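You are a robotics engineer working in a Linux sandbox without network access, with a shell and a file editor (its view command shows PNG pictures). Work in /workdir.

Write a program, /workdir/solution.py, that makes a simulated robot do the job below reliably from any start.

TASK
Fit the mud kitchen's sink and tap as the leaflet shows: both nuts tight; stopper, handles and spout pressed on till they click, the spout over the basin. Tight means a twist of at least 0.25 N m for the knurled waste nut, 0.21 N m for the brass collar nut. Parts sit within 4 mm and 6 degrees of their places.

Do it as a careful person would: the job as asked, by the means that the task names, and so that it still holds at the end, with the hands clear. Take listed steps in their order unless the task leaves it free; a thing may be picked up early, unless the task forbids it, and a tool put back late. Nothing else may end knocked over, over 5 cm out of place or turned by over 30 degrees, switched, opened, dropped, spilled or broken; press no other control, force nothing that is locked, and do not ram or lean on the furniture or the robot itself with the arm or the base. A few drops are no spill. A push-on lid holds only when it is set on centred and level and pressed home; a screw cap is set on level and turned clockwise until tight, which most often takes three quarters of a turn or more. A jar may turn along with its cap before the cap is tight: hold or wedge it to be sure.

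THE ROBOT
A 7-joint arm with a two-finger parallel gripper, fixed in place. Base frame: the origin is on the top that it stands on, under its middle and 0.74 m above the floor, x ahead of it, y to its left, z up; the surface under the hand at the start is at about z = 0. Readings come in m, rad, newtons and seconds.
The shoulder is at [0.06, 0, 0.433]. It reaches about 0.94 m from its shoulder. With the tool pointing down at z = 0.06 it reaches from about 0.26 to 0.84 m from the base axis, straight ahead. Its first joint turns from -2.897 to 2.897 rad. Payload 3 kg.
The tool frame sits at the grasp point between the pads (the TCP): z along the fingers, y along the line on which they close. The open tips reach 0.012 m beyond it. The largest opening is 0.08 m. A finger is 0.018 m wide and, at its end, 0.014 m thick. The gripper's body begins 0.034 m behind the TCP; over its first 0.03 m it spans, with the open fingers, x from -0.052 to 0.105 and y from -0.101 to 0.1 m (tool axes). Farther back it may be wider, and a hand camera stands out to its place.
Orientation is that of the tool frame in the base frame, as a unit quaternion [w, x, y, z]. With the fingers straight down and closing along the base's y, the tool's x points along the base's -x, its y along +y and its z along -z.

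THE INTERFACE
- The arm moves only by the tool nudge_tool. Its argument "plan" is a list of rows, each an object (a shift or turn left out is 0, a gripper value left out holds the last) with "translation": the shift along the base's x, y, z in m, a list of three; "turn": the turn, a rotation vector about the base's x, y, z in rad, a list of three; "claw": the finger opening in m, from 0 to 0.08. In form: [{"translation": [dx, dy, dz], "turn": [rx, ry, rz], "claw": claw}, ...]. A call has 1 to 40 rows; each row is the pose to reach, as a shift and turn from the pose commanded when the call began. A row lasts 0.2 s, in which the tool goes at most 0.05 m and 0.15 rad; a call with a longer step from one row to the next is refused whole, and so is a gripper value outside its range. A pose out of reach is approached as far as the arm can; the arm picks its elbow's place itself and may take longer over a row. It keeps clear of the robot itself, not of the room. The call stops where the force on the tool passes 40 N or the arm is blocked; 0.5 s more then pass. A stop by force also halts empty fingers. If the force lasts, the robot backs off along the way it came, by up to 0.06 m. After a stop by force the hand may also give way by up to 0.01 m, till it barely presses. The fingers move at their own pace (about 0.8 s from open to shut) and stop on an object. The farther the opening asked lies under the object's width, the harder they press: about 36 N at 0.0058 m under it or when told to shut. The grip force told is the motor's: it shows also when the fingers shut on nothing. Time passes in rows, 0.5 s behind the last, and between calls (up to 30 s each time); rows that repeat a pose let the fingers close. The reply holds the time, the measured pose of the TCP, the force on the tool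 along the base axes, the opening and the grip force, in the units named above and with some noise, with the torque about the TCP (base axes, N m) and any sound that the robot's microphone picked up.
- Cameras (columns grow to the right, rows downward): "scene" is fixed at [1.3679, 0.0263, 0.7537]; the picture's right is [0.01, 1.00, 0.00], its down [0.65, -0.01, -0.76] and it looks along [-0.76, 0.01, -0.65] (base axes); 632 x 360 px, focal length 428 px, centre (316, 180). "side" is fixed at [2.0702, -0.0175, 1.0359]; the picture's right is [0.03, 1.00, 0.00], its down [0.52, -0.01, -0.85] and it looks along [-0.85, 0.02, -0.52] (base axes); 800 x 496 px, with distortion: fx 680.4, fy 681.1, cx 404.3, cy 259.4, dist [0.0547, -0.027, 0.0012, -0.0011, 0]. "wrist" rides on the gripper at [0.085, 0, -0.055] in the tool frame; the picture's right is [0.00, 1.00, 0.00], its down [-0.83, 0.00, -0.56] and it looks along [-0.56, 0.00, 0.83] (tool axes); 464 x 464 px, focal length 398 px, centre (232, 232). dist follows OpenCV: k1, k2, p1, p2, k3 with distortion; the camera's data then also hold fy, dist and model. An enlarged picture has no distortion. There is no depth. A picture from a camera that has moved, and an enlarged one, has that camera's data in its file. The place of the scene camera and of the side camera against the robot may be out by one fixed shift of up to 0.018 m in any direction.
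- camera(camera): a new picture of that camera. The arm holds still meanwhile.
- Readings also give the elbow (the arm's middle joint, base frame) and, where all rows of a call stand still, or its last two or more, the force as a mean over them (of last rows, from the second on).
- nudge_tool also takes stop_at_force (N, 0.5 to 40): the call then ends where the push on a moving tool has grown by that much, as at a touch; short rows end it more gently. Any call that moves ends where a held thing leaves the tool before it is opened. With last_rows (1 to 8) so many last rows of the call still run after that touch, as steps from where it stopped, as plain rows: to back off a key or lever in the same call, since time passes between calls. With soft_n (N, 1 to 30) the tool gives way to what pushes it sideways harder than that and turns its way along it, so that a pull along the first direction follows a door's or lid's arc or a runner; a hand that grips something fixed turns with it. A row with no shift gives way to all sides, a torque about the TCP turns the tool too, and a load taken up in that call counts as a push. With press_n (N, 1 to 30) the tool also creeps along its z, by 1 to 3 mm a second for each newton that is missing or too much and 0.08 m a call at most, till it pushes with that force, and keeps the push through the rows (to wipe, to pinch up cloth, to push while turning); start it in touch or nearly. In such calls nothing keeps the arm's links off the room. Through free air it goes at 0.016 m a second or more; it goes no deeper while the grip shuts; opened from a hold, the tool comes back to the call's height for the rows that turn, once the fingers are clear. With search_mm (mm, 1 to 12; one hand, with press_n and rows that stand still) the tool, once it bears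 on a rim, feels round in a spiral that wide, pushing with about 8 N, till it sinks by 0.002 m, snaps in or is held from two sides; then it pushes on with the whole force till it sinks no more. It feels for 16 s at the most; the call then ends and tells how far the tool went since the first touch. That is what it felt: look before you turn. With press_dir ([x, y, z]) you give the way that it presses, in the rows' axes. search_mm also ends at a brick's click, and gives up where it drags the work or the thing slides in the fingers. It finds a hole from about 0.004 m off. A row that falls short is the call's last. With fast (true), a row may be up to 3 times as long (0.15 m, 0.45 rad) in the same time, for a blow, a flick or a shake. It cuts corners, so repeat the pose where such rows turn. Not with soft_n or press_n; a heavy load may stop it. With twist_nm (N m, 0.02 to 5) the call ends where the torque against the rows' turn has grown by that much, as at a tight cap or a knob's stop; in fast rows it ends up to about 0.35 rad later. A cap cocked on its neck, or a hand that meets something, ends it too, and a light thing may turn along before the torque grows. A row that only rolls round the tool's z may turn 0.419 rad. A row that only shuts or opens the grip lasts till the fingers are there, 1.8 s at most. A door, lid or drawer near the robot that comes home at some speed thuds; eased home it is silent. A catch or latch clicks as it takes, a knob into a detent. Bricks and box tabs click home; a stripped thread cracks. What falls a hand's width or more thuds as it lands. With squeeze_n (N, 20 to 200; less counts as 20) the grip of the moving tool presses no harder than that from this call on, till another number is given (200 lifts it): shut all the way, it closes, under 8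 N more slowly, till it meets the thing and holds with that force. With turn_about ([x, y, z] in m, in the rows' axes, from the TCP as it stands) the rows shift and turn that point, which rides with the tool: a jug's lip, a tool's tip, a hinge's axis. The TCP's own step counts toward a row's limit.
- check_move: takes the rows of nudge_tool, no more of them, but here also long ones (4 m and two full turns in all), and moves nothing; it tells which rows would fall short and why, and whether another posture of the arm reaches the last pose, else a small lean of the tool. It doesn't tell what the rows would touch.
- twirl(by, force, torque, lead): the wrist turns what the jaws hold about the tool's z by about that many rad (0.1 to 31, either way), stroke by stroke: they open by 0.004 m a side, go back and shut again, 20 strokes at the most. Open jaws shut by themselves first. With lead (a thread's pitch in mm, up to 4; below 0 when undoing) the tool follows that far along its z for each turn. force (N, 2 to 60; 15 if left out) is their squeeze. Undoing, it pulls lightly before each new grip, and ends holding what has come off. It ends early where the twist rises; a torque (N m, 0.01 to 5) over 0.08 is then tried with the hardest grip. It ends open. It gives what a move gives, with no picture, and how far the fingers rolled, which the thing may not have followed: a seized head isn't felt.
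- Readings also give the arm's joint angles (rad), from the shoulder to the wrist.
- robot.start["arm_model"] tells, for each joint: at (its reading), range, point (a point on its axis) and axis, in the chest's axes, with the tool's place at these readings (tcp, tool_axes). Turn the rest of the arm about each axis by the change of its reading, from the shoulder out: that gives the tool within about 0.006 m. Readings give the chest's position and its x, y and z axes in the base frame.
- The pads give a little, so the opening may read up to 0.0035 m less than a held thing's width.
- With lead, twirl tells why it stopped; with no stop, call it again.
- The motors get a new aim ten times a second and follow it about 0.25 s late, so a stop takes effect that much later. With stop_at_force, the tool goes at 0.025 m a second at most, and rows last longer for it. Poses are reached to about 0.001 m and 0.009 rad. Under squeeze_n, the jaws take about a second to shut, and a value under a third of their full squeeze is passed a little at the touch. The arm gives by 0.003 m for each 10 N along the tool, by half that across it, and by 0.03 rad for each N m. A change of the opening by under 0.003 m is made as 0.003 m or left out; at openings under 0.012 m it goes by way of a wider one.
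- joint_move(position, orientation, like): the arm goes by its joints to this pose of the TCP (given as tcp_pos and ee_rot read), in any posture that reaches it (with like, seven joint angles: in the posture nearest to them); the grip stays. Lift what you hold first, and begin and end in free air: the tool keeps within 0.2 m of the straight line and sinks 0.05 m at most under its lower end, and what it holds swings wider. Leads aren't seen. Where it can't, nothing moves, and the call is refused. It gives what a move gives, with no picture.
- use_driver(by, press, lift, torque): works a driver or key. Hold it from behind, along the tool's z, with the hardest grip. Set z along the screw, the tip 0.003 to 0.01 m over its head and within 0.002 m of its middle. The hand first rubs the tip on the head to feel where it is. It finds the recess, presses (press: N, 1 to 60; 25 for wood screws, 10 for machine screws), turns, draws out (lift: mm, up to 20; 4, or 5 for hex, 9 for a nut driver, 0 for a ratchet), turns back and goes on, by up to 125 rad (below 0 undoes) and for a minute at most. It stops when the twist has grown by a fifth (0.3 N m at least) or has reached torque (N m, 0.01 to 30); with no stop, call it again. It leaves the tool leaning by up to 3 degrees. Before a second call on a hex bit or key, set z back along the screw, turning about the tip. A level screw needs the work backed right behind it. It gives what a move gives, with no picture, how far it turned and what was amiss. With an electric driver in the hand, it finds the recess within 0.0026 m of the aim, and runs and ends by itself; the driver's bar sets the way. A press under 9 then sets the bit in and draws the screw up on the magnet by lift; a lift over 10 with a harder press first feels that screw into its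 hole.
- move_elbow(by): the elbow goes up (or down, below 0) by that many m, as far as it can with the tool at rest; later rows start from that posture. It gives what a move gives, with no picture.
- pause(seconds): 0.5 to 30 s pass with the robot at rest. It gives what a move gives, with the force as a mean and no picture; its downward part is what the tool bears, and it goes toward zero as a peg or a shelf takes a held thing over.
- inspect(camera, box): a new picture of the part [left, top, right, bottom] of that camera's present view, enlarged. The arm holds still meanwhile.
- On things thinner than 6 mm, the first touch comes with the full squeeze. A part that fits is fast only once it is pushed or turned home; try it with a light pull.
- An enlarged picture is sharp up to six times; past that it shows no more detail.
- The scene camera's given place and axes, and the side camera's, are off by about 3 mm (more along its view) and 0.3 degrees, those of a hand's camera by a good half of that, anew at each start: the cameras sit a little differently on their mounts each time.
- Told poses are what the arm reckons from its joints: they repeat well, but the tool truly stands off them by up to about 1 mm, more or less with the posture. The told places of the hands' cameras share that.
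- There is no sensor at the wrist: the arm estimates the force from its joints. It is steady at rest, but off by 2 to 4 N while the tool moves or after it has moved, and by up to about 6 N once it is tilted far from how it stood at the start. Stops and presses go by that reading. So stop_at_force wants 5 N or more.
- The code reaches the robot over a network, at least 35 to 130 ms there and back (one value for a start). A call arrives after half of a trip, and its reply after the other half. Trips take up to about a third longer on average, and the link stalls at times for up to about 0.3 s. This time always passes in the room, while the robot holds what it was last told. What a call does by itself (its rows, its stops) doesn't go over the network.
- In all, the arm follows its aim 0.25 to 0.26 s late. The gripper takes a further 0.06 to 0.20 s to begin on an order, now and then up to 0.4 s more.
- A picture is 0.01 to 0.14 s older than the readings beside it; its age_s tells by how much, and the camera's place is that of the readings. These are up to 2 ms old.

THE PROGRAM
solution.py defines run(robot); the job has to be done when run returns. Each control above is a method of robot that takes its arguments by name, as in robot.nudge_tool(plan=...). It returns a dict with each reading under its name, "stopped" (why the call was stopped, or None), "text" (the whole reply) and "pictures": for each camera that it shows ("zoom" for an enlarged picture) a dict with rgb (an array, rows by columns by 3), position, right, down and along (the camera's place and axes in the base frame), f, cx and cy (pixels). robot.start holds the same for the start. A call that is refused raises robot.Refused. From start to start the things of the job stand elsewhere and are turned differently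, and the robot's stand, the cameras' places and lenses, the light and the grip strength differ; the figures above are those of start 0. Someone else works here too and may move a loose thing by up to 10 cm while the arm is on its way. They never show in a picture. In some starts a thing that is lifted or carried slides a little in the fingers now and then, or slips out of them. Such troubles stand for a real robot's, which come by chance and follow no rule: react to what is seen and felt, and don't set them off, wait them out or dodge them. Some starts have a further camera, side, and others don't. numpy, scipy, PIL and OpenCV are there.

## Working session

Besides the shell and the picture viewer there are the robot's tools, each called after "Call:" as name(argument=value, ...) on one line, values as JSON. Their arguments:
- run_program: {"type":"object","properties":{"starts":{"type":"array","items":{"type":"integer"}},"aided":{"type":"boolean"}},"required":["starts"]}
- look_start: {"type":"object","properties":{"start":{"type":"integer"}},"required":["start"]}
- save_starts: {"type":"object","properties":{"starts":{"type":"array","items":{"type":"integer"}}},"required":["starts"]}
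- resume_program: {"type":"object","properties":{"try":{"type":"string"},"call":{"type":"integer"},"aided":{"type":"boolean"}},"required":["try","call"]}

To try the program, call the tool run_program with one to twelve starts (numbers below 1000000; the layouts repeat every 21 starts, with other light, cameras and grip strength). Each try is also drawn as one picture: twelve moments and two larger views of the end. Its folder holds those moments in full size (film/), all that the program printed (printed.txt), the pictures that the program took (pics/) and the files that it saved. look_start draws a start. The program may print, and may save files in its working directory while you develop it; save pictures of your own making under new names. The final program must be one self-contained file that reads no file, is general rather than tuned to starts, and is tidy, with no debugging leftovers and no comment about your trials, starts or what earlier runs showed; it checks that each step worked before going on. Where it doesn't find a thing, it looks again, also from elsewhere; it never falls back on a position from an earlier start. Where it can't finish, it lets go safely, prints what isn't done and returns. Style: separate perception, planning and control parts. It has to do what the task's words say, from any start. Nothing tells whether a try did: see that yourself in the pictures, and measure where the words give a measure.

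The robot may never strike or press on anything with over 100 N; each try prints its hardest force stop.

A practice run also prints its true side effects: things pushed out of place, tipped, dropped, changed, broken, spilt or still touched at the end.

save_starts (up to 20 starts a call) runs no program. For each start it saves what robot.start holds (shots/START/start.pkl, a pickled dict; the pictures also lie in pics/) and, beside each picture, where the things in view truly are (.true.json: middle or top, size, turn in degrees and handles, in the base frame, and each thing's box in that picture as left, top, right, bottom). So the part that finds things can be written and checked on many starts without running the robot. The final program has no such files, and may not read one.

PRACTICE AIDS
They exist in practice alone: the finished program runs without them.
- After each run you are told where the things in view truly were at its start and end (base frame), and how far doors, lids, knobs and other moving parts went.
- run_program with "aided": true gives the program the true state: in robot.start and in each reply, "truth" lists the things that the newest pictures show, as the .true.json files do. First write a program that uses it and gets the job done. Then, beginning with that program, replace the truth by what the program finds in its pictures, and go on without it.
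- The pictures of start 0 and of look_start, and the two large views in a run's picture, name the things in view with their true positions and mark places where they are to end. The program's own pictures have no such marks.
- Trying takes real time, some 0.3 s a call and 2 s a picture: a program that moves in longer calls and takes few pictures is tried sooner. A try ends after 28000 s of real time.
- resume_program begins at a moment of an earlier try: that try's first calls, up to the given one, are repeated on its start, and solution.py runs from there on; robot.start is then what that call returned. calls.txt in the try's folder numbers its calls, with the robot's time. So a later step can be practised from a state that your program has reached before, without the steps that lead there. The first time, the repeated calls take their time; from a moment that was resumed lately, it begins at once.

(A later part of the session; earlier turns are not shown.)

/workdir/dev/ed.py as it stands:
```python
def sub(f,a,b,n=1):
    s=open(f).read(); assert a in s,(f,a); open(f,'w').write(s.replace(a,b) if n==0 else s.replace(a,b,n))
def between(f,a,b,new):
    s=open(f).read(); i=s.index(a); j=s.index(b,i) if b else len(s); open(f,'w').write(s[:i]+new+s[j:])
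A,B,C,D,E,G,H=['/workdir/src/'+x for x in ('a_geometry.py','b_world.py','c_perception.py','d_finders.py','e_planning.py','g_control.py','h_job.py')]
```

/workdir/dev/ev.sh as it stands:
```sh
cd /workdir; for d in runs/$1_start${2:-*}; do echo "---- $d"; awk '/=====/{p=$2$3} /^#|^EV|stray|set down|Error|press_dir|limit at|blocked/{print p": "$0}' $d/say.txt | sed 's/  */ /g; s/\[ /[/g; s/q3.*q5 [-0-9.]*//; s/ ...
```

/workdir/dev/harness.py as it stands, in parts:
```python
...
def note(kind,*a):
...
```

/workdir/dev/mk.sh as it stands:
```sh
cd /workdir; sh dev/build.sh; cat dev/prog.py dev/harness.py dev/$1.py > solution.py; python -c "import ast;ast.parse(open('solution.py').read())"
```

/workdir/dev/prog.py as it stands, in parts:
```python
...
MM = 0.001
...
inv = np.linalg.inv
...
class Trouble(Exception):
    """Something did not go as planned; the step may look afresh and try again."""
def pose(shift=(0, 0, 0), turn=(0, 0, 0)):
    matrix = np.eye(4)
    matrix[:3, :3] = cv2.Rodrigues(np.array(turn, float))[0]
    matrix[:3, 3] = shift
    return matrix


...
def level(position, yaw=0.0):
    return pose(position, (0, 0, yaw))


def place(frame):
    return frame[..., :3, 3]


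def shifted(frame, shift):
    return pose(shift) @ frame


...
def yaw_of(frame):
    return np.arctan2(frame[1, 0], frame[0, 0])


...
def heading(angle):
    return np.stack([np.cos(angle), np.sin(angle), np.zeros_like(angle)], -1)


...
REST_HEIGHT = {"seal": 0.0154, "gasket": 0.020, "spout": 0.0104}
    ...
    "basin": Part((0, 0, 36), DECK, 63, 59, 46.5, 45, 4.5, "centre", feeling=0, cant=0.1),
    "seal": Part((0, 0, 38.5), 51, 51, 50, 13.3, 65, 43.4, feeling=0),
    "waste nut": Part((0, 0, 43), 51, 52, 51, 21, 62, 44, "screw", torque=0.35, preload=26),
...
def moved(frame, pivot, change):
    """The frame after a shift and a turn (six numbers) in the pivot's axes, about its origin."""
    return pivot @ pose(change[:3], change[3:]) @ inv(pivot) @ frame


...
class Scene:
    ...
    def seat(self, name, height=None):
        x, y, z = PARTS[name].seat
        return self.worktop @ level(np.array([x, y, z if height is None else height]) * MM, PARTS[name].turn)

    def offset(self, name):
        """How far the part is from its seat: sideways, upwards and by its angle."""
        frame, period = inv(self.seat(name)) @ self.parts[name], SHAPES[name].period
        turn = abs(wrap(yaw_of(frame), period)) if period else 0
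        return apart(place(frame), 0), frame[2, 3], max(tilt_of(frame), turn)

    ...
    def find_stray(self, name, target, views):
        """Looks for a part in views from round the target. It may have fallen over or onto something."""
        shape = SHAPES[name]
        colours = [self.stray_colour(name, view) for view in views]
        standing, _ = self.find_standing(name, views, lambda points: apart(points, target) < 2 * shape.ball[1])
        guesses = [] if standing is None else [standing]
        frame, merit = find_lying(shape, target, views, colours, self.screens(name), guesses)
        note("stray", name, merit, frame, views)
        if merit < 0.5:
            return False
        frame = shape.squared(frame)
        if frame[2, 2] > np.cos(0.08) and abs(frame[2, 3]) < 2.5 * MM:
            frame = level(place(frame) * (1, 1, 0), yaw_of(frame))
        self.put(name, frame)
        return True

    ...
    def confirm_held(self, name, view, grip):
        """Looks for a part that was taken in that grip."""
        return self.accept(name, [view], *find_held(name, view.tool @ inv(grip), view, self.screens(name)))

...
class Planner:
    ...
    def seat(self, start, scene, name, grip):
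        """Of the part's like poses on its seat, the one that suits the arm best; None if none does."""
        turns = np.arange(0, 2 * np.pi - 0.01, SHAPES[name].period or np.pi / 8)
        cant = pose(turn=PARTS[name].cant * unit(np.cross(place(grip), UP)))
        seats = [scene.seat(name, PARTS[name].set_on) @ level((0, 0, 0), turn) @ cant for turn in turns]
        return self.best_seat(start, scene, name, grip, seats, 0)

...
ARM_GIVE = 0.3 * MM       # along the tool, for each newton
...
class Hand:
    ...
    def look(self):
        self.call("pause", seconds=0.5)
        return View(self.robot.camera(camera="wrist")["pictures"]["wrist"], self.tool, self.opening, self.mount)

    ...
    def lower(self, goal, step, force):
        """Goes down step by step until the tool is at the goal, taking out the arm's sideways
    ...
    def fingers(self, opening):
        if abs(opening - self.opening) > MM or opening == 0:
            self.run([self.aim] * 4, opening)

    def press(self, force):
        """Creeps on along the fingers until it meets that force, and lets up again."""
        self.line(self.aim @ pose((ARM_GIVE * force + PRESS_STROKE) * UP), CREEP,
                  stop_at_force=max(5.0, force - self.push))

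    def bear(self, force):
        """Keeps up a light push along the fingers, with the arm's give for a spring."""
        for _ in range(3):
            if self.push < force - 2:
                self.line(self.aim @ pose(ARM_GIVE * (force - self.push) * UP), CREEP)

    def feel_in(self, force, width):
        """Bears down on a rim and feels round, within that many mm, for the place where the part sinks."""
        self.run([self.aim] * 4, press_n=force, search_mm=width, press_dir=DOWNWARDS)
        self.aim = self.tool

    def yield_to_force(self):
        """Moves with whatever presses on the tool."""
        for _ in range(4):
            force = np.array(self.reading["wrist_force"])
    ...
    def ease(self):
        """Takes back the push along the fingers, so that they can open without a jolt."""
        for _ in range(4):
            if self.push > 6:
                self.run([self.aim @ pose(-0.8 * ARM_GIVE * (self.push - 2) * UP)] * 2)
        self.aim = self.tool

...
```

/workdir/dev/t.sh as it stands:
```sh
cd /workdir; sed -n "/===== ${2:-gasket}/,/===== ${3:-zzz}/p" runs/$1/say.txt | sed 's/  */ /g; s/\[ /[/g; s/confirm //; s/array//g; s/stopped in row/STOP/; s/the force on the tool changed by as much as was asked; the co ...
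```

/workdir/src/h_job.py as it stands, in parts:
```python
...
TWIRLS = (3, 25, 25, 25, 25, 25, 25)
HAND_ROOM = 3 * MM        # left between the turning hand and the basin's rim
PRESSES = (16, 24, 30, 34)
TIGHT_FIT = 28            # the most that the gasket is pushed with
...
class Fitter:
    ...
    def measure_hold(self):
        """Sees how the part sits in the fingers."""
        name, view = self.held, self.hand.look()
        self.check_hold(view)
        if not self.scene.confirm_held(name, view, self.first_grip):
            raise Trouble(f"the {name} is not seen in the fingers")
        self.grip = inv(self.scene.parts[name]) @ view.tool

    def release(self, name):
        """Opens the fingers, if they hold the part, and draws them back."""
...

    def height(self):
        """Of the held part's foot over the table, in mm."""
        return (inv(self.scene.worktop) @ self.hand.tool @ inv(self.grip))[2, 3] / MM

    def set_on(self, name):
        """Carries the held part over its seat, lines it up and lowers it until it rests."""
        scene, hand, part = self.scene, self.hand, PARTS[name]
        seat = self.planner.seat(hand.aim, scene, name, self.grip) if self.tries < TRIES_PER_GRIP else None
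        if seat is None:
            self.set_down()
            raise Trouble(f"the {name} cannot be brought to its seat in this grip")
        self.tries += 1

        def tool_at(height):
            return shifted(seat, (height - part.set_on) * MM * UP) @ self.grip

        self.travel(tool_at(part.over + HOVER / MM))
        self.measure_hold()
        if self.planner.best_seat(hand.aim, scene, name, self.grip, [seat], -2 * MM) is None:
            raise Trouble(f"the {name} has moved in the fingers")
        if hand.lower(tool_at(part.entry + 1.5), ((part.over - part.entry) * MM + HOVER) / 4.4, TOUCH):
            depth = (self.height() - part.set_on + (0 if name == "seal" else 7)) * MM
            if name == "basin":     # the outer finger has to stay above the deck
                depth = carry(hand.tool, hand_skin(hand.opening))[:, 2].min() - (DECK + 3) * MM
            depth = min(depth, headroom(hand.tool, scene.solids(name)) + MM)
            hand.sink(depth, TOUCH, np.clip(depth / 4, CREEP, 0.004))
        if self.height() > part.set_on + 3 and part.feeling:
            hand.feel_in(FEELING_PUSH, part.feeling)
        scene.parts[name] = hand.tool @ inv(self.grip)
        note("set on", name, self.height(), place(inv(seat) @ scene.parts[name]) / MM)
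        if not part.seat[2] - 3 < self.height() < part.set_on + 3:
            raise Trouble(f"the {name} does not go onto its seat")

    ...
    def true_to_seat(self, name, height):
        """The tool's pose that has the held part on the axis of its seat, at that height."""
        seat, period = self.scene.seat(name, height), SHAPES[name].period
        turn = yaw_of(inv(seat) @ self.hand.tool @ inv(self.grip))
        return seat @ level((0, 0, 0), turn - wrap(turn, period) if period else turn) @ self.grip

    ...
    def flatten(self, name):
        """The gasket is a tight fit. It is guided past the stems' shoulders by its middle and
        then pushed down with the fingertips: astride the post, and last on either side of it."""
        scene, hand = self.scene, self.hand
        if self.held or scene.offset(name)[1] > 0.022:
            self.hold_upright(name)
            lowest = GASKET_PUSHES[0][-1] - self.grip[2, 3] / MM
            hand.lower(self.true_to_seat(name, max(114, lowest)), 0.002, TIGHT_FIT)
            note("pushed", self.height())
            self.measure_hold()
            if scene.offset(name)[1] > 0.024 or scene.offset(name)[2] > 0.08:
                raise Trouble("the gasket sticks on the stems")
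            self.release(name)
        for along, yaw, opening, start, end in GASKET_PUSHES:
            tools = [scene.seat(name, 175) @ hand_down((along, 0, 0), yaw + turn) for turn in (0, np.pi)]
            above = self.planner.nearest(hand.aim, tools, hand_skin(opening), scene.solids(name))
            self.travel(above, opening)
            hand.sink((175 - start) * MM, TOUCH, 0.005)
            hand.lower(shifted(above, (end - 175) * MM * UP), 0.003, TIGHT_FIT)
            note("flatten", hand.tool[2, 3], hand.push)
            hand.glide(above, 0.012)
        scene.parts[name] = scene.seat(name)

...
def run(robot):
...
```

```bash
cd /workdir/dev; cat > /tmp/e3.py <<'EOF'
from ed import *
between(G,'    def bear(self','    def feel_in','''    def bear(self, force):
        """Keeps up a light push along the fingers."""
        self.ease()
        self.run([self.aim] * 8, press_n=force)
        self.aim = self.tool

    def wriggle(self):
        """Keeps the push but stirs the tool, so that a part slips past an edge that it has caught on."""
        middle = shifted(self.aim, ARM_GIVE / 2 * np.multiply(self.reading["wrist_force"], (1, 1, 0)))
        stirs = [(*1.5 * MM * heading(angle), 0, 0, 0.03 * np.sin(1.5 * angle))
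                 for angle in np.linspace(0, 4 * np.pi, 24)]
        self.run([moved(middle, pose(place(middle)), stir) for stir in stirs] + [middle])

''')
sub(G,'stop_at_force=max(5.0, force - self.push))','stop_at_force=max(5.0, float(force - self.push)))')
sub(H,'HAND_ROOM = 3 * MM       ','HAND_ROOM = 4.5 * MM     ')
sub(H,'''            hand.lower(self.true_to_seat(name, max(114, lowest)), 0.002, TIGHT_FIT)
            note("pushed", self.height())
            self.measure_hold()
            if scene.offset(name)[1] > 0.024 or scene.offset(name)[2] > 0.08:
                raise Trouble("the gasket sticks on the stems")
            self.release(name)
''','''            goal = self.true_to_seat(name, max(114, lowest))
            for _ in range(3):
                if hand.lower(goal, 0.002, TIGHT_FIT) or self.height() < 116:
                    break
                hand.wriggle()
            note("pushed", self.height())
            self.scene.confirm_held(name, hand.look(), self.first_grip)
            stuck = scene.offset(name)[1] > 0.024 or scene.offset(name)[2] > 0.08
            self.release(name)
            if stuck:
                raise Trouble("the gasket sticks on the stems")
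''')
sub(H,'''    def height(self):
        """Of the held part's foot over the table, in mm."""
        return (inv(self.scene.worktop) @ self.hand.tool @ inv(self.grip))[2, 3] / MM
''','''    def height(self, grip=None):
        """Of the held part's foot over the table, in mm."""
        return (inv(self.scene.worktop) @ self.hand.tool @ inv(self.grip if grip is None else grip))[2, 3] / MM
''')
sub(H,'''        if not part.seat[2] - 3 < self.height() < part.set_on + 3:
''','''        if self.height() > part.set_on + 3 or max(self.height(), self.height(self.first_grip)) < part.seat[2] - 3:
''')
sub(B,'13.3, 65, 43.4','13, 65, 43.4')
sub(D,'''        if frame[2, 2] > np.cos(0.08) and abs(frame[2, 3]) < 2.5 * MM:
            frame = level(place(frame) * (1, 1, 0), yaw_of(frame))
''','''        for height in (0, REST_HEIGHT["seal"]) if name == "seal" else (0,):
            if frame[2, 2] > np.cos(0.08) and abs(frame[2, 3] - height) < 2.5 * MM:
                frame = level(np.r_[place(frame)[:2], height], yaw_of(frame))
''')
EOF
PYTHONPATH=. python /tmp/e3.py; sed -n '/def flatten/,/def centre/p' ../src/h_job.py
```

```text
    def flatten(self, name):
        """The gasket is a tight fit. It is guided past the stems' shoulders by its middle and
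        then pushed down with the fingertips: astride the post, and last on either side of it."""
        scene, hand = self.scene, self.hand
        if self.held or scene.offset(name)[1] > 0.022:
            self.hold_upright(name)
            lowest = GASKET_PUSHES[0][-1] - self.grip[2, 3] / MM
            goal = self.true_to_seat(name, max(114, lowest))
            for _ in range(3):
                if hand.lower(goal, 0.002, TIGHT_FIT) or self.height() < 116:
                    break
                hand.wriggle()
            note("pushed", self.height())
            self.scene.confirm_held(name, hand.look(), self.first_grip)
            stuck = scene.offset(name)[1] > 0.024 or scene.offset(name)[2] > 0.08
            self.release(name)
            if stuck:
                raise Trouble("the gasket sticks on the stems")
        for along, yaw, opening, start, end in GASKET_PUSHES:
            tools = [scene.seat(name, 175) @ hand_down((along, 0, 0), yaw + turn) for turn in (0, np.pi)]
            above = self.planner.nearest(hand.aim, tools, hand_skin(opening), scene.solids(name))
            self.travel(above, opening)
            hand.sink((175 - start) * MM, TOUCH, 0.005)
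            hand.lower(shifted(above, (end - 175) * MM * UP), 0.003, TIGHT_FIT)
            note("flatten", hand.tool[2, 3], hand.push)
            hand.glide(above, 0.012)
        scene.parts[name] = scene.seat(name)

    def centre(self, name):
```

```bash
cd /workdir/dev; cat > /tmp/e4.py <<'EOF'
from ed import *
between(H,'''            self.scene.confirm_held(name, hand.look(), self.first_grip)
''','''                raise Trouble("the gasket sticks''','''            try:
                self.measure_hold()
            finally:                  # it would jam if it were pulled off again
                self.release(name)
            if scene.offset(name)[1] > 0.024 or scene.offset(name)[2] > 0.08:
''')
EOF
PYTHONPATH=. python /tmp/e4.py; cd ..; sh dev/mk.sh r1; rm -rf /tmp/src_057; cp -r src /tmp/src_057
```

```text
(no output)
```

Call:
run_program(starts=[4,10,11,16,7,15,18,19,2,8,17,1], aided=true)

```text
start 4: the program ran to its end; ended at 1062 s after 469 calls; force stops 0; side effects: none; picture: runs/057_start4/film.png
truly, at the start (base frame, m): small steel basin middle [0.441, -0.761, 0.031], turned 92.0 degrees; red waste seal middle [0.284, -0.643, 0.018], turned 115.0 degrees; black tap gasket middle [0.294, -0.072, 0.023], turned 87.0 degrees; chrome tap bridge middle [0.42, -0.143, 0.01], turned 96.0 degrees; knurled waste nut middle [0.175, -0.677, 0.009], turned 97.0 degrees; black sink stopper middle [0.262, -0.725, 0.015], turned 89.0 degrees; brass collar nut middle [0.555, -0.215, 0.007], turned 95.0 degrees; red tap handle middle [0.505, -0.084, 0.013], turned 67.0 degrees; blue tap handle middle [0.483, -0.008, 0.013], turned 82.0 degrees; swan neck spout middle [0.249, -0.01, 0.069], turned -3.0 degrees; leaflet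 middle [0.074, -0.39, 0.133], turned 91.0 degrees
truly, at the end (base frame, m): small steel basin middle [0.434, -0.402, 0.067], turned -159.0 degrees; red waste seal middle [0.434, -0.4, 0.041], turned 92.0 degrees; black tap gasket middle [0.298, -0.4, 0.097], turned 90.0 degrees; chrome tap bridge middle [0.298, -0.4, 0.109], turned 90.0 degrees; knurled waste nut middle [0.434, -0.4, 0.052], turned 166.0 degrees; black sink stopper middle [0.434, -0.4, 0.069], turned 67.0 degrees; brass collar nut middle [0.298, -0.4, 0.126], turned 39.0 degrees; red tap handle middle [0.298, -0.458, 0.135], turned 0.0 degrees; blue tap handle middle [0.298, -0.342, 0.135], turned 0.0 degrees; swan neck spout middle [0.339, -0.401, 0.193], turned 89.0 degrees; leaflet middle [0.074, -0.39, 0.133], turned 91.0 degrees

start 10: the program ran to its end; ended at 907 s after 404 calls; force stops 0; side effects: none; picture: runs/057_start10/film.png
truly, at the start (base frame, m): small steel basin middle [0.784, 0.43, 0.031], turned -172.0 degrees; red waste seal middle [0.698, 0.221, 0.018], turned -173.0 degrees; black tap gasket middle [0.23, 0.203, 0.023], turned -141.0 degrees; chrome tap bridge middle [0.145, 0.397, 0.01], turned -164.0 degrees; knurled waste nut middle [0.796, 0.211, 0.009], turned 169.0 degrees; black sink stopper middle [0.784, 0.272, 0.015], turned -180.0 degrees; brass collar nut middle [0.222, 0.553, 0.007], turned -161.0 degrees; red tap handle middle [0.143, 0.522, 0.013], turned 146.0 degrees; blue tap handle middle [0.011, 0.445, 0.013], turned 167.0 degrees; swan neck spout middle [0.215, 0.128, 0.069], turned 129.0 degrees
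truly, at the end (base frame, m): small steel basin middle [0.45, 0.434, 0.067], turned -169.0 degrees; red waste seal middle [0.45, 0.434, 0.041], turned -171.0 degrees; black tap gasket middle [0.45, 0.298, 0.097], turned -180.0 degrees; chrome tap bridge middle [0.451, 0.297, 0.109], turned 180.0 degrees; knurled waste nut middle [0.45, 0.434, 0.052], turned -164.0 degrees; black sink stopper middle [0.45, 0.434, 0.069], turned -135.0 degrees; brass collar nut middle [0.45, 0.298, 0.126], turned -177.0 degrees; red tap handle middle [0.508, 0.298, 0.135], turned 90.0 degrees; blue tap handle middle [0.392, 0.298, 0.135], turned 90.0 degrees; swan neck spout middle [0.449, 0.339, 0.193], turned -179.0 degrees; tap parts board middle [0.228, 0.174, 0.015], turned -141.0 degrees

start 11: the program ran to its end; ended at 1020 s after 483 calls; force stops 0; side effects: none; picture: runs/057_start11/film.png
truly, at the start (base frame, m): small steel basin middle [0.741, 0.462, 0.031], turned 179.0 degrees; red waste seal middle [0.742, 0.318, 0.018], turned -175.0 degrees; black tap gasket middle [0.138, 0.319, 0.023], turned -178.0 degrees; chrome tap bridge middle [0.086, 0.395, 0.01], turned -173.0 degrees; knurled waste nut middle [0.783, 0.197, 0.009], turned -164.0 degrees; black sink stopper middle [0.856, 0.213, 0.015], turned 179.0 degrees; brass collar nut middle [0.194, 0.553, 0.007], turned -161.0 degrees; red tap handle middle [0.117, 0.476, 0.013], turned 164.0 degrees; blue tap handle middle [-0.01, 0.475, 0.013], turned 176.0 degrees; swan neck spout middle [0.081, 0.268, 0.069], turned 92.0 degrees; tap parts board middle [0.119, 0.298, 0.015], turned -178.0 degrees
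truly, at the end (base frame, m): small steel basin middle [0.451, 0.433, 0.067], turned 132.0 degrees; red waste seal middle [0.45, 0.434, 0.041], turned 169.0 degrees; black tap gasket middle [0.451, 0.299, 0.097], turned -180.0 degrees; chrome tap bridge middle [0.45, 0.299, 0.109], turned 180.0 degrees; knurled waste nut middle [0.45, 0.434, 0.052], turned -67.0 degrees; black sink stopper middle [0.45, 0.434, 0.069], turned 69.0 degrees; brass collar nut middle [0.45, 0.298, 0.126], turned 161.0 degrees; red tap handle middle [0.508, 0.298, 0.135], turned 90.0 degrees; blue tap handle middle [0.392, 0.298, 0.135], turned 90.0 degrees; swan neck spout middle [0.45, 0.339, 0.193], turned -180.0 degrees; leaflet middle [0.415, 0.078, 0.133], turned 177.0 degrees; tap parts board middle [0.119, 0.297, 0.015], turned -178.0 degrees

start 16: the program ran to its end; ended at 937 s after 428 calls; force stops 1, the hardest at 40 N; side effects: none; picture: runs/057_start16/film.png
truly, at the start (base frame, m): small steel basin middle [0.436, -0.708, 0.031], turned 102.0 degrees; red waste seal middle [0.276, -0.613, 0.018], turned 86.0 degrees; black tap gasket middle [0.321, -0.051, 0.023], turned 95.0 degrees; chrome tap bridge middle [0.436, 0.002, 0.01], turned 90.0 degrees; knurled waste nut middle [0.201, -0.628, 0.009], turned 79.0 degrees; black sink stopper middle [0.202, -0.727, 0.015], turned 84.0 degrees; brass collar nut middle [0.521, -0.098, 0.007], turned 125.0 degrees; red tap handle middle [0.535, -0.028, 0.013], turned 68.0 degrees; blue tap handle middle [0.505, 0.102, 0.013], turned 120.0 degrees; swan neck spout middle [0.267, 0.003, 0.069], turned 5.0 degrees
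truly, at the end (base frame, m): small steel basin middle [0.434, -0.35, 0.067], turned -141.0 degrees; red waste seal middle [0.434, -0.35, 0.041], turned 79.0 degrees; black tap gasket middle [0.297, -0.351, 0.097], turned 90.0 degrees; chrome tap bridge middle [0.298, -0.35, 0.109], turned 91.0 degrees; knurled waste nut middle [0.434, -0.35, 0.052], turned 99.0 degrees; black sink stopper middle [0.434, -0.35, 0.069], turned 173.0 degrees; brass collar nut middle [0.298, -0.35, 0.126], turned 100.0 degrees; red tap handle middle [0.298, -0.408, 0.135], turned 0.0 degrees; blue tap handle middle [0.298, -0.292, 0.135], turned 90.0 degrees; swan neck spout middle [0.339, -0.349, 0.193], turned 91.0 degrees; leaflet middle [0.025, -0.44, 0.133], turned 84.0 degrees; tap parts board middle [0.298, -0.033, 0.015], turned 95.0 degrees

start 7: the program ran to its end; ended at 1031 s after 469 calls; force stops 1, the hardest at 40 N; side effects: none; picture: runs/057_start7/film.png
truly, at the start (base frame, m): small steel basin middle [0.793, -0.162, 0.031], turned 151.0 degrees; red waste seal middle [0.646, -0.245, 0.018], turned 130.0 degrees; black tap gasket middle [0.271, 0.175, 0.023], turned 134.0 degrees; chrome tap bridge middle [0.32, 0.258, 0.01], turned 119.0 degrees; knurled waste nut middle [0.621, -0.359, 0.009], turned 146.0 degrees; black sink stopper middle [0.672, -0.403, 0.015], turned 102.0 degrees; brass collar nut middle [0.422, 0.297, 0.007], turned 152.0 degrees; red tap handle middle [0.371, 0.336, 0.013], turned 115.0 degrees; blue tap handle middle [0.268, 0.398, 0.013], turned 157.0 degrees; swan neck spout middle [0.195, 0.183, 0.069], turned 44.0 degrees; tap parts board middle [0.242, 0.175, 0.015], turned 134.0 degrees
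truly, at the end (base frame, m): small steel basin middle [0.556, 0.058, 0.067], turned -137.0 degrees; red waste seal middle [0.554, 0.06, 0.041], turned 166.0 degrees; black tap gasket middle [0.459, -0.037, 0.097], turned 135.0 degrees; chrome tap bridge middle [0.458, -0.037, 0.109], turned 135.0 degrees; knurled waste nut middle [0.554, 0.06, 0.052], turned -152.0 degrees; black sink stopper middle [0.554, 0.06, 0.069], turned -179.0 degrees; brass collar nut middle [0.458, -0.037, 0.126], turned 112.0 degrees; red tap handle middle [0.499, -0.078, 0.135], turned 45.0 degrees; blue tap handle middle [0.417, 0.004, 0.135], turned 45.0 degrees; swan neck spout middle [0.488, -0.008, 0.193], turned 134.0 degrees; leaflet middle [0.33, -0.236, 0.133], turned 120.0 degrees; tap parts board middle [0.242, 0.175, 0.015], turned 134.0 degrees

start 15: the program ran to its end; ended at 972 s after 433 calls; force stops 0; side effects: none; picture: runs/057_start15/film.png
truly, at the start (base frame, m): small steel basin middle [0.881, -0.267, 0.031], turned 146.0 degrees; red waste seal middle [0.627, -0.355, 0.018], turned 140.0 degrees; black tap gasket middle [0.297, 0.131, 0.023], turned 143.0 degrees; chrome tap bridge middle [0.359, 0.197, 0.01], turned 136.0 degrees; knurled waste nut middle [0.689, -0.424, 0.009], turned 153.0 degrees; black sink stopper middle [0.71, -0.333, 0.015], turned 129.0 degrees; brass collar nut middle [0.515, 0.252, 0.007], turned 133.0 degrees; red tap handle middle [0.441, 0.261, 0.013], turned 138.0 degrees; blue tap handle middle [0.298, 0.31, 0.013], turned 149.0 degrees; swan neck spout middle [0.22, 0.127, 0.069], turned 54.0 degrees; leaflet middle [0.33, -0.233, 0.133], turned 132.0 degrees; ribbed seal rest middle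 [0.627, -0.355, 0.008], turned 140.0 degrees; tap parts board middle [0.268, 0.126, 0.015], turned 143.0 degrees
truly, at the end (base frame, m): small steel basin middle [0.624, -0.012, 0.067], turned 174.0 degrees; red waste seal middle [0.625, -0.011, 0.041], turned -171.0 degrees; black tap gasket middle [0.529, -0.108, 0.097], turned 135.0 degrees; chrome tap bridge middle [0.529, -0.108, 0.109], turned 135.0 degrees; knurled waste nut middle [0.625, -0.011, 0.052], turned 131.0 degrees; black sink stopper middle [0.625, -0.011, 0.069], turned -164.0 degrees; brass collar nut middle [0.529, -0.107, 0.126], turned 146.0 degrees; red tap handle middle [0.57, -0.148, 0.135], turned 135.0 degrees; blue tap handle middle [0.488, -0.066, 0.135], turned 136.0 degrees; swan neck spout middle [0.558, -0.078, 0.193], turned 135.0 degrees; leaflet middle [0.33, -0.233, 0.133], turned 132.0 degrees

start 18: the program ran to its end; ended at 1499 s after 574 calls; force stops 0; side effects: none; picture: runs/057_start18/film.png
truly, at the start (base frame, m): small steel basin middle [0.446, -0.655, 0.031], turned 81.0 degrees; red waste seal middle [0.282, -0.637, 0.018], turned 94.0 degrees; black tap gasket middle [0.278, -0.048, 0.023], turned 61.0 degrees; chrome tap bridge middle [0.42, -0.051, 0.01], turned 97.0 degrees; knurled waste nut middle [0.222, -0.724, 0.009], turned 92.0 degrees; black sink stopper middle [0.235, -0.793, 0.015], turned 127.0 degrees; brass collar nut middle [0.536, -0.144, 0.007], turned 60.0 degrees; red tap handle middle [0.495, -0.05, 0.013], turned 75.0 degrees; blue tap handle middle [0.51, 0.1, 0.013], turned 88.0 degrees; swan neck spout middle [0.264, 0.027, 0.069], turned -29.0 degrees; tap parts board middle [0.27, -0.021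, 0.015], turned 61.0 degrees; leaflet middle [0.119, -0.392, 0.133], turned 89.0 degrees
truly, at the end (base frame, m): small steel basin middle [0.434, -0.351, 0.067], turned 125.0 degrees; red waste seal middle [0.35, -0.801, 0.022], turned -101.0 degrees; black tap gasket middle [0.278, -0.048, 0.023], turned 61.0 degrees; chrome tap bridge middle [0.42, -0.051, 0.01], turned 97.0 degrees; knurled waste nut middle [0.222, -0.724, 0.009], turned 92.0 degrees; black sink stopper middle [0.235, -0.793, 0.015], turned 127.0 degrees; brass collar nut middle [0.536, -0.144, 0.007], turned 60.0 degrees; red tap handle middle [0.495, -0.05, 0.013], turned 75.0 degrees; blue tap handle middle [0.51, 0.1, 0.013], turned 88.0 degrees; swan neck spout middle [0.264, 0.027, 0.069], turned -29.0 degrees; ribbed seal rest middle [0.282, -0.638, 0.008], turned 94.0 degrees; leaflet middle [0.093, -0.388, 0.133], turned 93.0 degrees

start 19: the program ran to its end; ended at 1017 s after 458 calls; force stops 1, the hardest at 40 N; side effects: none; picture: runs/057_start19/film.png
truly, at the start (base frame, m): small steel basin middle [0.447, -0.714, 0.031], turned 91.0 degrees; red waste seal middle [0.358, -0.562, 0.018], turned 81.0 degrees; black tap gasket middle [0.309, -0.066, 0.023], turned 100.0 degrees; chrome tap bridge middle [0.407, -0.012, 0.01], turned 79.0 degrees; knurled waste nut middle [0.268, -0.691, 0.009], turned 70.0 degrees; black sink stopper middle [0.204, -0.789, 0.015], turned 93.0 degrees; brass collar nut middle [0.451, -0.145, 0.007], turned 120.0 degrees; red tap handle middle [0.549, -0.129, 0.013], turned 73.0 degrees; blue tap handle middle [0.522, 0.022, 0.013], turned 100.0 degrees; swan neck spout middle [0.25, -0.016, 0.069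], turned 10.0 degrees; tap parts board middle [0.285, -0.05, 0.015], turned 100.0 degrees
truly, at the end (base frame, m): small steel basin middle [0.434, -0.352, 0.067], turned -158.0 degrees; red waste seal middle [0.434, -0.35, 0.041], turned 118.0 degrees; black tap gasket middle [0.298, -0.351, 0.097], turned 90.0 degrees; chrome tap bridge middle [0.298, -0.349, 0.109], turned 90.0 degrees; knurled waste nut middle [0.434, -0.35, 0.052], turned 93.0 degrees; black sink stopper middle [0.434, -0.35, 0.069], turned 138.0 degrees; brass collar nut middle [0.298, -0.35, 0.126], turned 105.0 degrees; red tap handle middle [0.298, -0.408, 0.135], turned 0.0 degrees; blue tap handle middle [0.298, -0.292, 0.135], turned 0.0 degrees; swan neck spout middle [0.339, -0.35, 0.193], turned 90.0 degrees; leaflet middle [0.069, -0.45, 0.133], turned 78.0 degrees; tap parts board middle [0.284, -0.05, 0.015], turned 100.0 degrees

start 2: the program ran to its end; ended at 1114 s after 467 calls; force stops 0; side effects: none; picture: runs/057_start2/film.png
truly, at the start (base frame, m): small steel basin middle [0.455, -0.698, 0.031], turned 82.0 degrees; red waste seal middle [0.259, -0.626, 0.018], turned 97.0 degrees; black tap gasket middle [0.31, -0.025, 0.023], turned 89.0 degrees; chrome tap bridge middle [0.389, -0.038, 0.01], turned 89.0 degrees; knurled waste nut middle [0.21, -0.712, 0.009], turned 93.0 degrees; black sink stopper middle [0.266, -0.779, 0.015], turned 58.0 degrees; brass collar nut middle [0.469, -0.094, 0.007], turned 79.0 degrees; red tap handle middle [0.453, -0.027, 0.013], turned 75.0 degrees; blue tap handle middle [0.527, 0.027, 0.013], turned 116.0 degrees; swan neck spout middle [0.263, 0.036, 0.069], turned -1.0 degrees
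truly, at the end (base frame, m): small steel basin middle [0.435, -0.349, 0.067], turned 172.0 degrees; red waste seal middle [0.434, -0.35, 0.041], turned 103.0 degrees; black tap gasket middle [0.298, -0.35, 0.097], turned 90.0 degrees; chrome tap bridge middle [0.298, -0.35, 0.109], turned 90.0 degrees; knurled waste nut middle [0.434, -0.35, 0.052], turned 150.0 degrees; black sink stopper middle [0.434, -0.35, 0.069], turned 103.0 degrees; brass collar nut middle [0.298, -0.35, 0.126], turned 33.0 degrees; red tap handle middle [0.298, -0.408, 0.135], turned 1.0 degrees; blue tap handle middle [0.298, -0.292, 0.135], turned 90.0 degrees; swan neck spout middle [0.339, -0.35, 0.193], turned 91.0 degrees; leaflet middle [0.077, -0.448, 0.133], turned 99.0 degrees

start 8: the program ran to its end; ended at 976 s after 432 calls; force stops 0; side effects: none; picture: runs/057_start8/film.png
truly, at the start (base frame, m): small steel basin middle [0.763, 0.454, 0.031], turned 166.0 degrees; red waste seal middle [0.692, 0.283, 0.018], turned 179.0 degrees; black tap gasket middle [0.097, 0.321, 0.023], turned -179.0 degrees; chrome tap bridge middle [0.081, 0.4, 0.01], turned 178.0 degrees; knurled waste nut middle [0.787, 0.27, 0.009], turned 174.0 degrees; black sink stopper middle [0.777, 0.169, 0.015], turned -147.0 degrees; brass collar nut middle [0.21, 0.395, 0.007], turned -179.0 degrees; red tap handle middle [0.159, 0.487, 0.013], turned 152.0 degrees; blue tap handle middle [0.007, 0.498, 0.013], turned -146.0 degrees; swan neck spout middle [0.039, 0.271, 0.069], turned 91.0 degrees; leaflet middle [0.451, 0.082, 0.133], turned -167.0 degrees; ribbed seal rest middle [0.692, 0.283, 0.008], turned 179.0 degrees
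truly, at the end (base frame, m): small steel basin middle [0.449, 0.434, 0.067], turned -123.0 degrees; red waste seal middle [0.45, 0.434, 0.041], turned -133.0 degrees; black tap gasket middle [0.45, 0.298, 0.097], turned 180.0 degrees; chrome tap bridge middle [0.45, 0.298, 0.109], turned -180.0 degrees; knurled waste nut middle [0.45, 0.434, 0.052], turned -132.0 degrees; black sink stopper middle [0.45, 0.434, 0.069], turned -168.0 degrees; brass collar nut middle [0.45, 0.298, 0.126], turned 160.0 degrees; red tap handle middle [0.508, 0.298, 0.135], turned 90.0 degrees; blue tap handle middle [0.392, 0.298, 0.135], turned 180.0 degrees; swan neck spout middle [0.449, 0.339, 0.193], turned -179.0 degrees; leaflet middle [0.451, 0.082, 0.133], turned -167.0 degrees

start 17: the program ran to its end; ended at 1071 s after 462 calls; force stops 1, the hardest at 40 N; side effects: none; picture: runs/057_start17/film.png
truly, at the start (base frame, m): small steel basin middle [0.86, 0.315, 0.031], turned 179.0 degrees; red waste seal middle [0.71, 0.083, 0.018], turned -145.0 degrees; black tap gasket middle [0.303, 0.068, 0.023], turned 167.0 degrees; chrome tap bridge middle [0.211, 0.212, 0.01], turned 153.0 degrees; knurled waste nut middle [0.822, 0.026, 0.009], turned 163.0 degrees; black sink stopper middle [0.803, 0.089, 0.015], turned -173.0 degrees; brass collar nut middle [0.248, 0.408, 0.007], turned 155.0 degrees; red tap handle middle [0.229, 0.317, 0.013], turned 159.0 degrees; blue tap handle middle [0.047, 0.323, 0.013], turned -128.0 degrees; swan neck spout middle [0.234, 0.034, 0.069], turned 78.0 degrees; leaflet middle [0.59, -0.145, 0.133], turned 178.0 degrees
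truly, at the end (base frame, m): small steel basin middle [0.502, 0.283, 0.067], turned -68.0 degrees; red waste seal middle [0.5, 0.284, 0.041], turned -165.0 degrees; black tap gasket middle [0.5, 0.148, 0.097], turned -180.0 degrees; chrome tap bridge middle [0.5, 0.148, 0.109], turned 180.0 degrees; knurled waste nut middle [0.5, 0.284, 0.052], turned 111.0 degrees; black sink stopper middle [0.5, 0.284, 0.069], turned 164.0 degrees; brass collar nut middle [0.5, 0.148, 0.126], turned -177.0 degrees; red tap handle middle [0.558, 0.148, 0.135], turned 90.0 degrees; blue tap handle middle [0.442, 0.148, 0.135], turned 90.0 degrees; swan neck spout middle [0.5, 0.189, 0.193], turned -180.0 degrees; tap parts board middle [0.278, 0.052, 0.015], turned 168.0 degrees

start 1: the program ran to its end; ended at 926 s after 414 calls; force stops 0; side effects: none; picture: runs/057_start1/film.png
truly, at the start (base frame, m): small steel basin middle [0.472, -0.658, 0.031], turned 96.0 degrees; red waste seal middle [0.276, -0.578, 0.018], turned 87.0 degrees; black tap gasket middle [0.291, -0.041, 0.023], turned 70.0 degrees; chrome tap bridge middle [0.432, -0.095, 0.01], turned 93.0 degrees; knurled waste nut middle [0.304, -0.688, 0.009], turned 89.0 degrees; black sink stopper middle [0.179, -0.765, 0.015], turned 66.0 degrees; brass collar nut middle [0.564, -0.124, 0.007], turned 97.0 degrees; red tap handle middle [0.507, -0.076, 0.013], turned 86.0 degrees; blue tap handle middle [0.469, 0.054, 0.013], turned 124.0 degrees; swan neck spout middle [0.266, 0.031, 0.069], turned -20.0 degrees; leaflet middle [0.081, -0.482, 0.133], turned 100.0 degrees; ribbed seal rest middle [0.276, -0.578, 0.008], turned 87.0 degrees; tap parts board middle [0.278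, -0.015, 0.015], turned 70.0 degrees
truly, at the end (base frame, m): small steel basin middle [0.434, -0.35, 0.067], turned 145.0 degrees; red waste seal middle [0.434, -0.35, 0.041], turned 89.0 degrees; black tap gasket middle [0.298, -0.351, 0.097], turned 90.0 degrees; chrome tap bridge middle [0.298, -0.35, 0.109], turned 90.0 degrees; knurled waste nut middle [0.434, -0.35, 0.052], turned 160.0 degrees; black sink stopper middle [0.434, -0.35, 0.069], turned 88.0 degrees; brass collar nut middle [0.298, -0.35, 0.126], turned 29.0 degrees; red tap handle middle [0.298, -0.408, 0.135], turned 0.0 degrees; blue tap handle middle [0.298, -0.292, 0.135], turned 91.0 degrees; swan neck spout middle [0.339, -0.349, 0.193], turned 92.0 degrees; leaflet middle [0.081, -0.482, 0.133], turned 100.0 degrees
```

```bash
cd /workdir; sh dev/ev.sh 057 | cut -c1-170; sh dev/t.sh 057_start18 seal | sed -n 1,32p
```

```text
---- runs/057_start1
---- runs/057_start10
gasket: # no way is free
---- runs/057_start11
basin: # a move was stopped: row 7: the held thing left the tool
basin: * 60 stray basin 0.69 mid [701.4 372.4 34. ] tilt 4 true [701.0, 373.0, 35.0] tilt 4
seal: # the seal is no longer where it was
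seal: * 108 stray seal 0.89 mid [758.9 293.4 18.4] tilt 2 true [759.0, 294.0, 18.0] tilt 0
---- runs/057_start15
wastenut: # a move was stopped: row 6: the held thing left the tool
wastenut: * 115 stray waste nut 0.86 mid [683.3 -423.5 9.3] tilt 1 true [683.0, -423.0, 9.0] tilt 0
---- runs/057_start16
wastenut: 117 twirl 0 {'by': 25, 'force': 15, 'torque': 0.35, 'lead': 0.05} t255 [433.6 -350.6 63.3] F [0.2, -0.4, 0.8] w 0.0672  stopped:  limit at 4
wastenut: * 117 screwed waste nut 41.8391  limit at 40 N 
wastenut: # the waste nut is not tight
---- runs/057_start17
wastenut: 106 nudge 20 {'saf': 25.400346582974187} t202 [500.5 283.6 69.7] F [1.4, -0.7, 0.0] w 0.044  row 14:  limit at 40 N 
gasket: # a move was stopped: row 5: the held thing left the tool
gasket: * 186 stray gasket 0.93 mid [303. 67.9 21.9] tilt 180 true [302.0, 69.0, 23.0] tilt 0
gasket: # no way is free
redhandle: 372 nudge 4 {'press_n': 10, 'search_mm': 3.0, 'press_dir': [0, 0, -1]} t919 [558.3 147.3 144.4] F [1.7, 0.2, 0.1] w 0.032  the tool went si
---- runs/057_start18
seal: * 98 stray seal 0.03 mid [298. -449.3 109.1] tilt 76 true [350.0, -801.0, 22.0] tilt 91
seal: * 109 stray seal 0.43 mid [556.7 -134.9 117.9] tilt 111 true [350.0, -801.0, 22.0] tilt 91
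seal: * 123 stray seal 0.84 mid [350.1 -800.6 22.4] tilt 91 true [350.0, -801.0, 22.0] tilt 91
seal: 130 nudge 9 {'saf': 10} t280 [349.4 -799.2 35. ] F [2.3, 0.8, -1.7] w 0.065  the forearm leant on something, up to 16 N row 9: the arm was block
seal: 136 nudge 8 {'saf': 10} t291 [349.5 -798.8 35.6] F [2.1, 2.9, -2.4] w 0.065  the forearm leant on something, up to 31 N row 8: the arm was block
seal: 142 nudge 8 {'saf': 10} t301 [351.1 -799.5 35.2] F [2.1, 0.7, -1.7] w 0.065  the forearm leant on something, up to 17 N row 8: the arm was block
seal: 148 nudge 9 {'saf': 10} t311 [350. -799.9 35.1] F [2.9, 0.3, -1.7] w 0.065  the forearm leant on something, up to 15 N row 9: the arm was blocke
seal: # the fingers do not get at the seal
seal: * 164 stray seal 0.82 mid [350.1 -800.4 22.8] tilt 92 true [350.0, -801.0, 22.0] tilt 91
seal: * 179 set down seal 0.9941 0.2626 [0.444 -0.655 0.019 1. ]
seal: * 194 stray seal 0.82 mid [350.3 -800.3 22.9] tilt 89 true [350.0, -801.0, 22.0] tilt 91
seal: * 209 set down seal 1.0026 0.2633 [0.444 -0.655 0.019 1. ]
seal: * 224 stray seal 0.86 mid [350.1 -800.6 22.3] tilt 89 true [350.0, -801.0, 22.0] tilt 91
seal: * 239 set down seal 0.9994 0.2657 [0.444 -0.654 0.018 1. ]
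seal: * 254 stray seal 0.82 mid [350.2 -800.3 22.7] tilt 91 true [350.0, -801.0, 22.0] tilt 91
seal: * 269 set down seal 0.999 0.2655 [0.444 -0.655 0.018 1. ]
seal: * 284 stray seal 0.80 mid [350.2 -800.7 22.8] tilt 89 true [350.0, -801.0, 22.0] tilt 91
seal: * 299 set down seal 0.9723 0.3151 [0.443 -0.655 0.019 1. ]
seal: * 315 stray seal 0.84 mid [350.3 -800.3 22.7] tilt 89 true [350.0, -801.0, 22.0] tilt 91
seal: * 330 set down seal 0.9944 0.2685 [0.443 -0.655 0.019 1. ]
seal: * 345 stray seal 0.83 mid [350.1 -799.9 22.7] tilt 91 true [350.0, -801.0, 22.0] tilt 91
seal: * 360 set down seal 0.9976 0.2729 [0.444 -0.655 0.018 1. ]
seal: * 375 stray seal 0.84 mid [350. -800.6 22.4] tilt 89 true [350.0, -801.0, 22.0] tilt 91
seal: * 390 set down seal 0.998 0.2673 [0.444 -0.655 0.019 1. ]
seal: * 405 stray seal 0.85 mid [350.3 -800.6 22.6] tilt 89 true [350.0, -801.0, 22.0] tilt 91
seal: * 420 set down seal 1.0046 0.2627 [0.444 -0.655 0.02 1. ]
seal: * 435 stray seal 0.85 mid [350.3 -800.1 23.2] tilt 89 true [350.0, -801.0, 22.0] tilt 91
seal: * 450 set down seal 0.9976 0.2656 [0.444 -0.655 0.019 1. ]
seal: * 465 stray seal 0.83 mid [350.2 -800.2 22.5] tilt 89 true [350.0, -801.0, 22.0] tilt 91
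seal: * 480 set down seal 0.9954 0.2669 [0.443 -0.655 0.018 1. ]
seal: * 495 stray seal 0.85 mid [350.2 -800.3 22.9] tilt 91 true [350.0, -801.0, 22.0] tilt 91
seal: * 510 set down seal 0.9683 0.3178 [0.444 -0.655 0.019 1. ]
seal: * 526 stray seal 0.82 mid [350.1 -800.7 22.4] tilt 91 true [350.0, -801.0, 22.0] tilt 91
seal: * 541 set down seal 1.0003 0.2648 [0.444 -0.655 0.019 1. ]
seal: * 556 stray seal 0.83 mid [350. -800.5 21.8] tilt 89 true [350.0, -801.0, 22.0] tilt 91
seal: * 571 set down seal 0.9942 0.268 [0.443 -0.655 0.019 1. ]
seal: # the seal could not be fitted; not done: seal, waste nut, stopper, gasket, bridge, collar nut, red handle, blue handle, spout
---- runs/057_start19
wastenut: 113 nudge 20 {'saf': 24.694199196971894} t205 [432.6 -350.5 69.9] F [1.2, -0.3, -1.5] w 0.0445  row 8:  limit at 40 N 
redhandle: # the red handle is no longer where it was
redhandle: * 357 stray red handle 0.79 mid [521.3 -34.9 12.9] tilt 0 true [522.0, -34.0, 13.0] tilt 0
---- runs/057_start2
gasket: # a move was stopped: row 5: the held thing left the tool
gasket: * 209 stray gasket 0.91 mid [309.8 -26.6 22.5] tilt 179 true [310.0, -27.0, 23.0] tilt 0
---- runs/057_start4
gasket: # the gasket sticks on the stems
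collarnut: # the collar nut is no longer where it was
collarnut: * 316 stray collar nut 0.87 mid [574.3 -282. 5.9] tilt 179 true [575.0, -281.0, 7.0] tilt 0
bluehandle: 419 nudge 4 {'press_n': 10, 'search_mm': 3.0, 'press_dir': [0, 0, -1]} t979 [297.6 -342.1 142.9] F [2.5, 0.6, -0.6] w 0.0322  the tool wen
---- runs/057_start7
seal: 83 nudge 3 {'saf': 7} t153 [554.8 59.3 63.3] F [-0.2, 0.5, 0.1] w 0.0418  row 3:  limit at 40 N 
stopper: # a move was stopped: row 13: the held thing left the tool
stopper: * 156 stray stopper 0.74 mid [684. -180.2 14.4] tilt 0 true [684.0, -180.0, 15.0] tilt 0
bluehandle: 418 nudge 4 {'press_n': 10, 'search_mm': 3.0, 'press_dir': [0, 0, -1]} t940 [417.5 4. 143.6] F [-0.2, -0.6, 0.1] w 0.0322  the tool went s
---- runs/057_start8
===== seal
 63 4 t125 [348.9 -350.6 269.6] F [-0.1, 1.2, -0.4] w 0.065 
 64 12 t128 [281.1 -636.4 87.9] F [0.1, 0.9, 0.2] w 0.065 
* 66 seal sup 0.84 col 0.91 [282.3 -636. 15.4] d [0.8 1. 0. ] r [0. 0. 0.]
 67 3 t131 [281.8 -635.6 68.3] F [0.1, 1.7, -2.0] w 0.065 
 68 9 {'saf': 10} t133 [282.5 -635.6 28. ] F [1.2, 3.1, 0.7] w 0.065 
* 70 seal sup 0.83 col 0.97 [283.2 -635.5 15.4] d [0.9 0.4 0. ] r [0. 0. 0.]
 71 4 t136 [282.4 -635.5 28.1] F [1.2, 3.1, 0.8] w 0.0435 
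 72 6 t138 [282.1 -635.7 67.9] F [0.6, 0.5, 0.1] w 0.0435 
* 74 seal sup 0.80 col 0.83 [281.4 -636.5 54. ] d [-1.6 -0.8 -1.1] r [0.016 0.006 -2.62 ]
 75 23 t146 [434.1 -348.1 133.2] F [0.8, 2.3, -0.7] w 0.043  heard: thud
 76 3 t147 [433.5 -347.8 80.1] F [1.9, 1.5, -0.5] w 0.043 
# the seal is not in the fingers; trying again
 79 8 {'saf': 28} t150 [433.4 -348. 120.3] F [0.3, 0.8, 0.6] w 0.043 
 80 2 t151 [418.3 -356. 140.2] F [1.7, -0.4, -1.3] w 0.043 
 81 1 t152 [407.3 -359.5 155.5] F [1.4, 2.0, -0.7] w 0.08 
* 83 seal sup 0.00 col 0.00 [435.4 -347.9 33.6] d [2.5 1. -10.7] r [0.001 0.001 0. ]
 84 7 t156 [461. -322. 357.5] F [1.7, 1.4, 0.0] w 0.08 
 87 21 t162 [391. -392.8 263.9] F [1.9, 1.8, 0.4] w 0.08 
 88 14 t166 [326.5 -446.8 234.4] F [0.7, 2.3, -1.5] w 0.08 
 89 joint 0 t167 [326.4 -446.4 234.5] F [0.8, 2.8, 0.7] w 0.08 
 92 16 t172 [287. -425.3 234.5] F [0.4, 1.5, -1.1] w 0.08 
 95 17 t178 [283.1 -469.7 234.3] F [0.6, 1.3, -1.8] w 0.08 
 96 joint 0 t179 [283. -470. 234.8] F [0.3, 0.6, -1.9] w 0.08 
* 98 stray seal 0.03 mid [298. -449.3 109.1] tilt 76 true [350.0, -801.0, 22.0] tilt 91
 99 21 t196 [501.5 -120. 173.1] F [2.1, 1.0, 0.3] w 0.08 
 100 5 t198 [499.7 -42.9 161.3] F [0.9, 0.2, -1.0] w 0.08 
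 103 19 t204 [458.1 -62.3 162.3] F [1.2, 1.3, 0.8] w 0.08 
 106 20 t209 [491.3 -91.5 162.1] F [0.4, 0.6, -0.4] w 0.08 
 107 joint 0 t211 [492.2 -92.1 161.9] F [-0.1, 1.6, -0.3] w 0.08 
* 109 stray seal 0.43 mid [556.7 -134.9 117.9] tilt 111 true [350.0, -801.0, 22.0] tilt 91
 110 26 t228 [369.1 -643.5 356.6] F [0.9, 1.7, -0.1] w 0.08 
```

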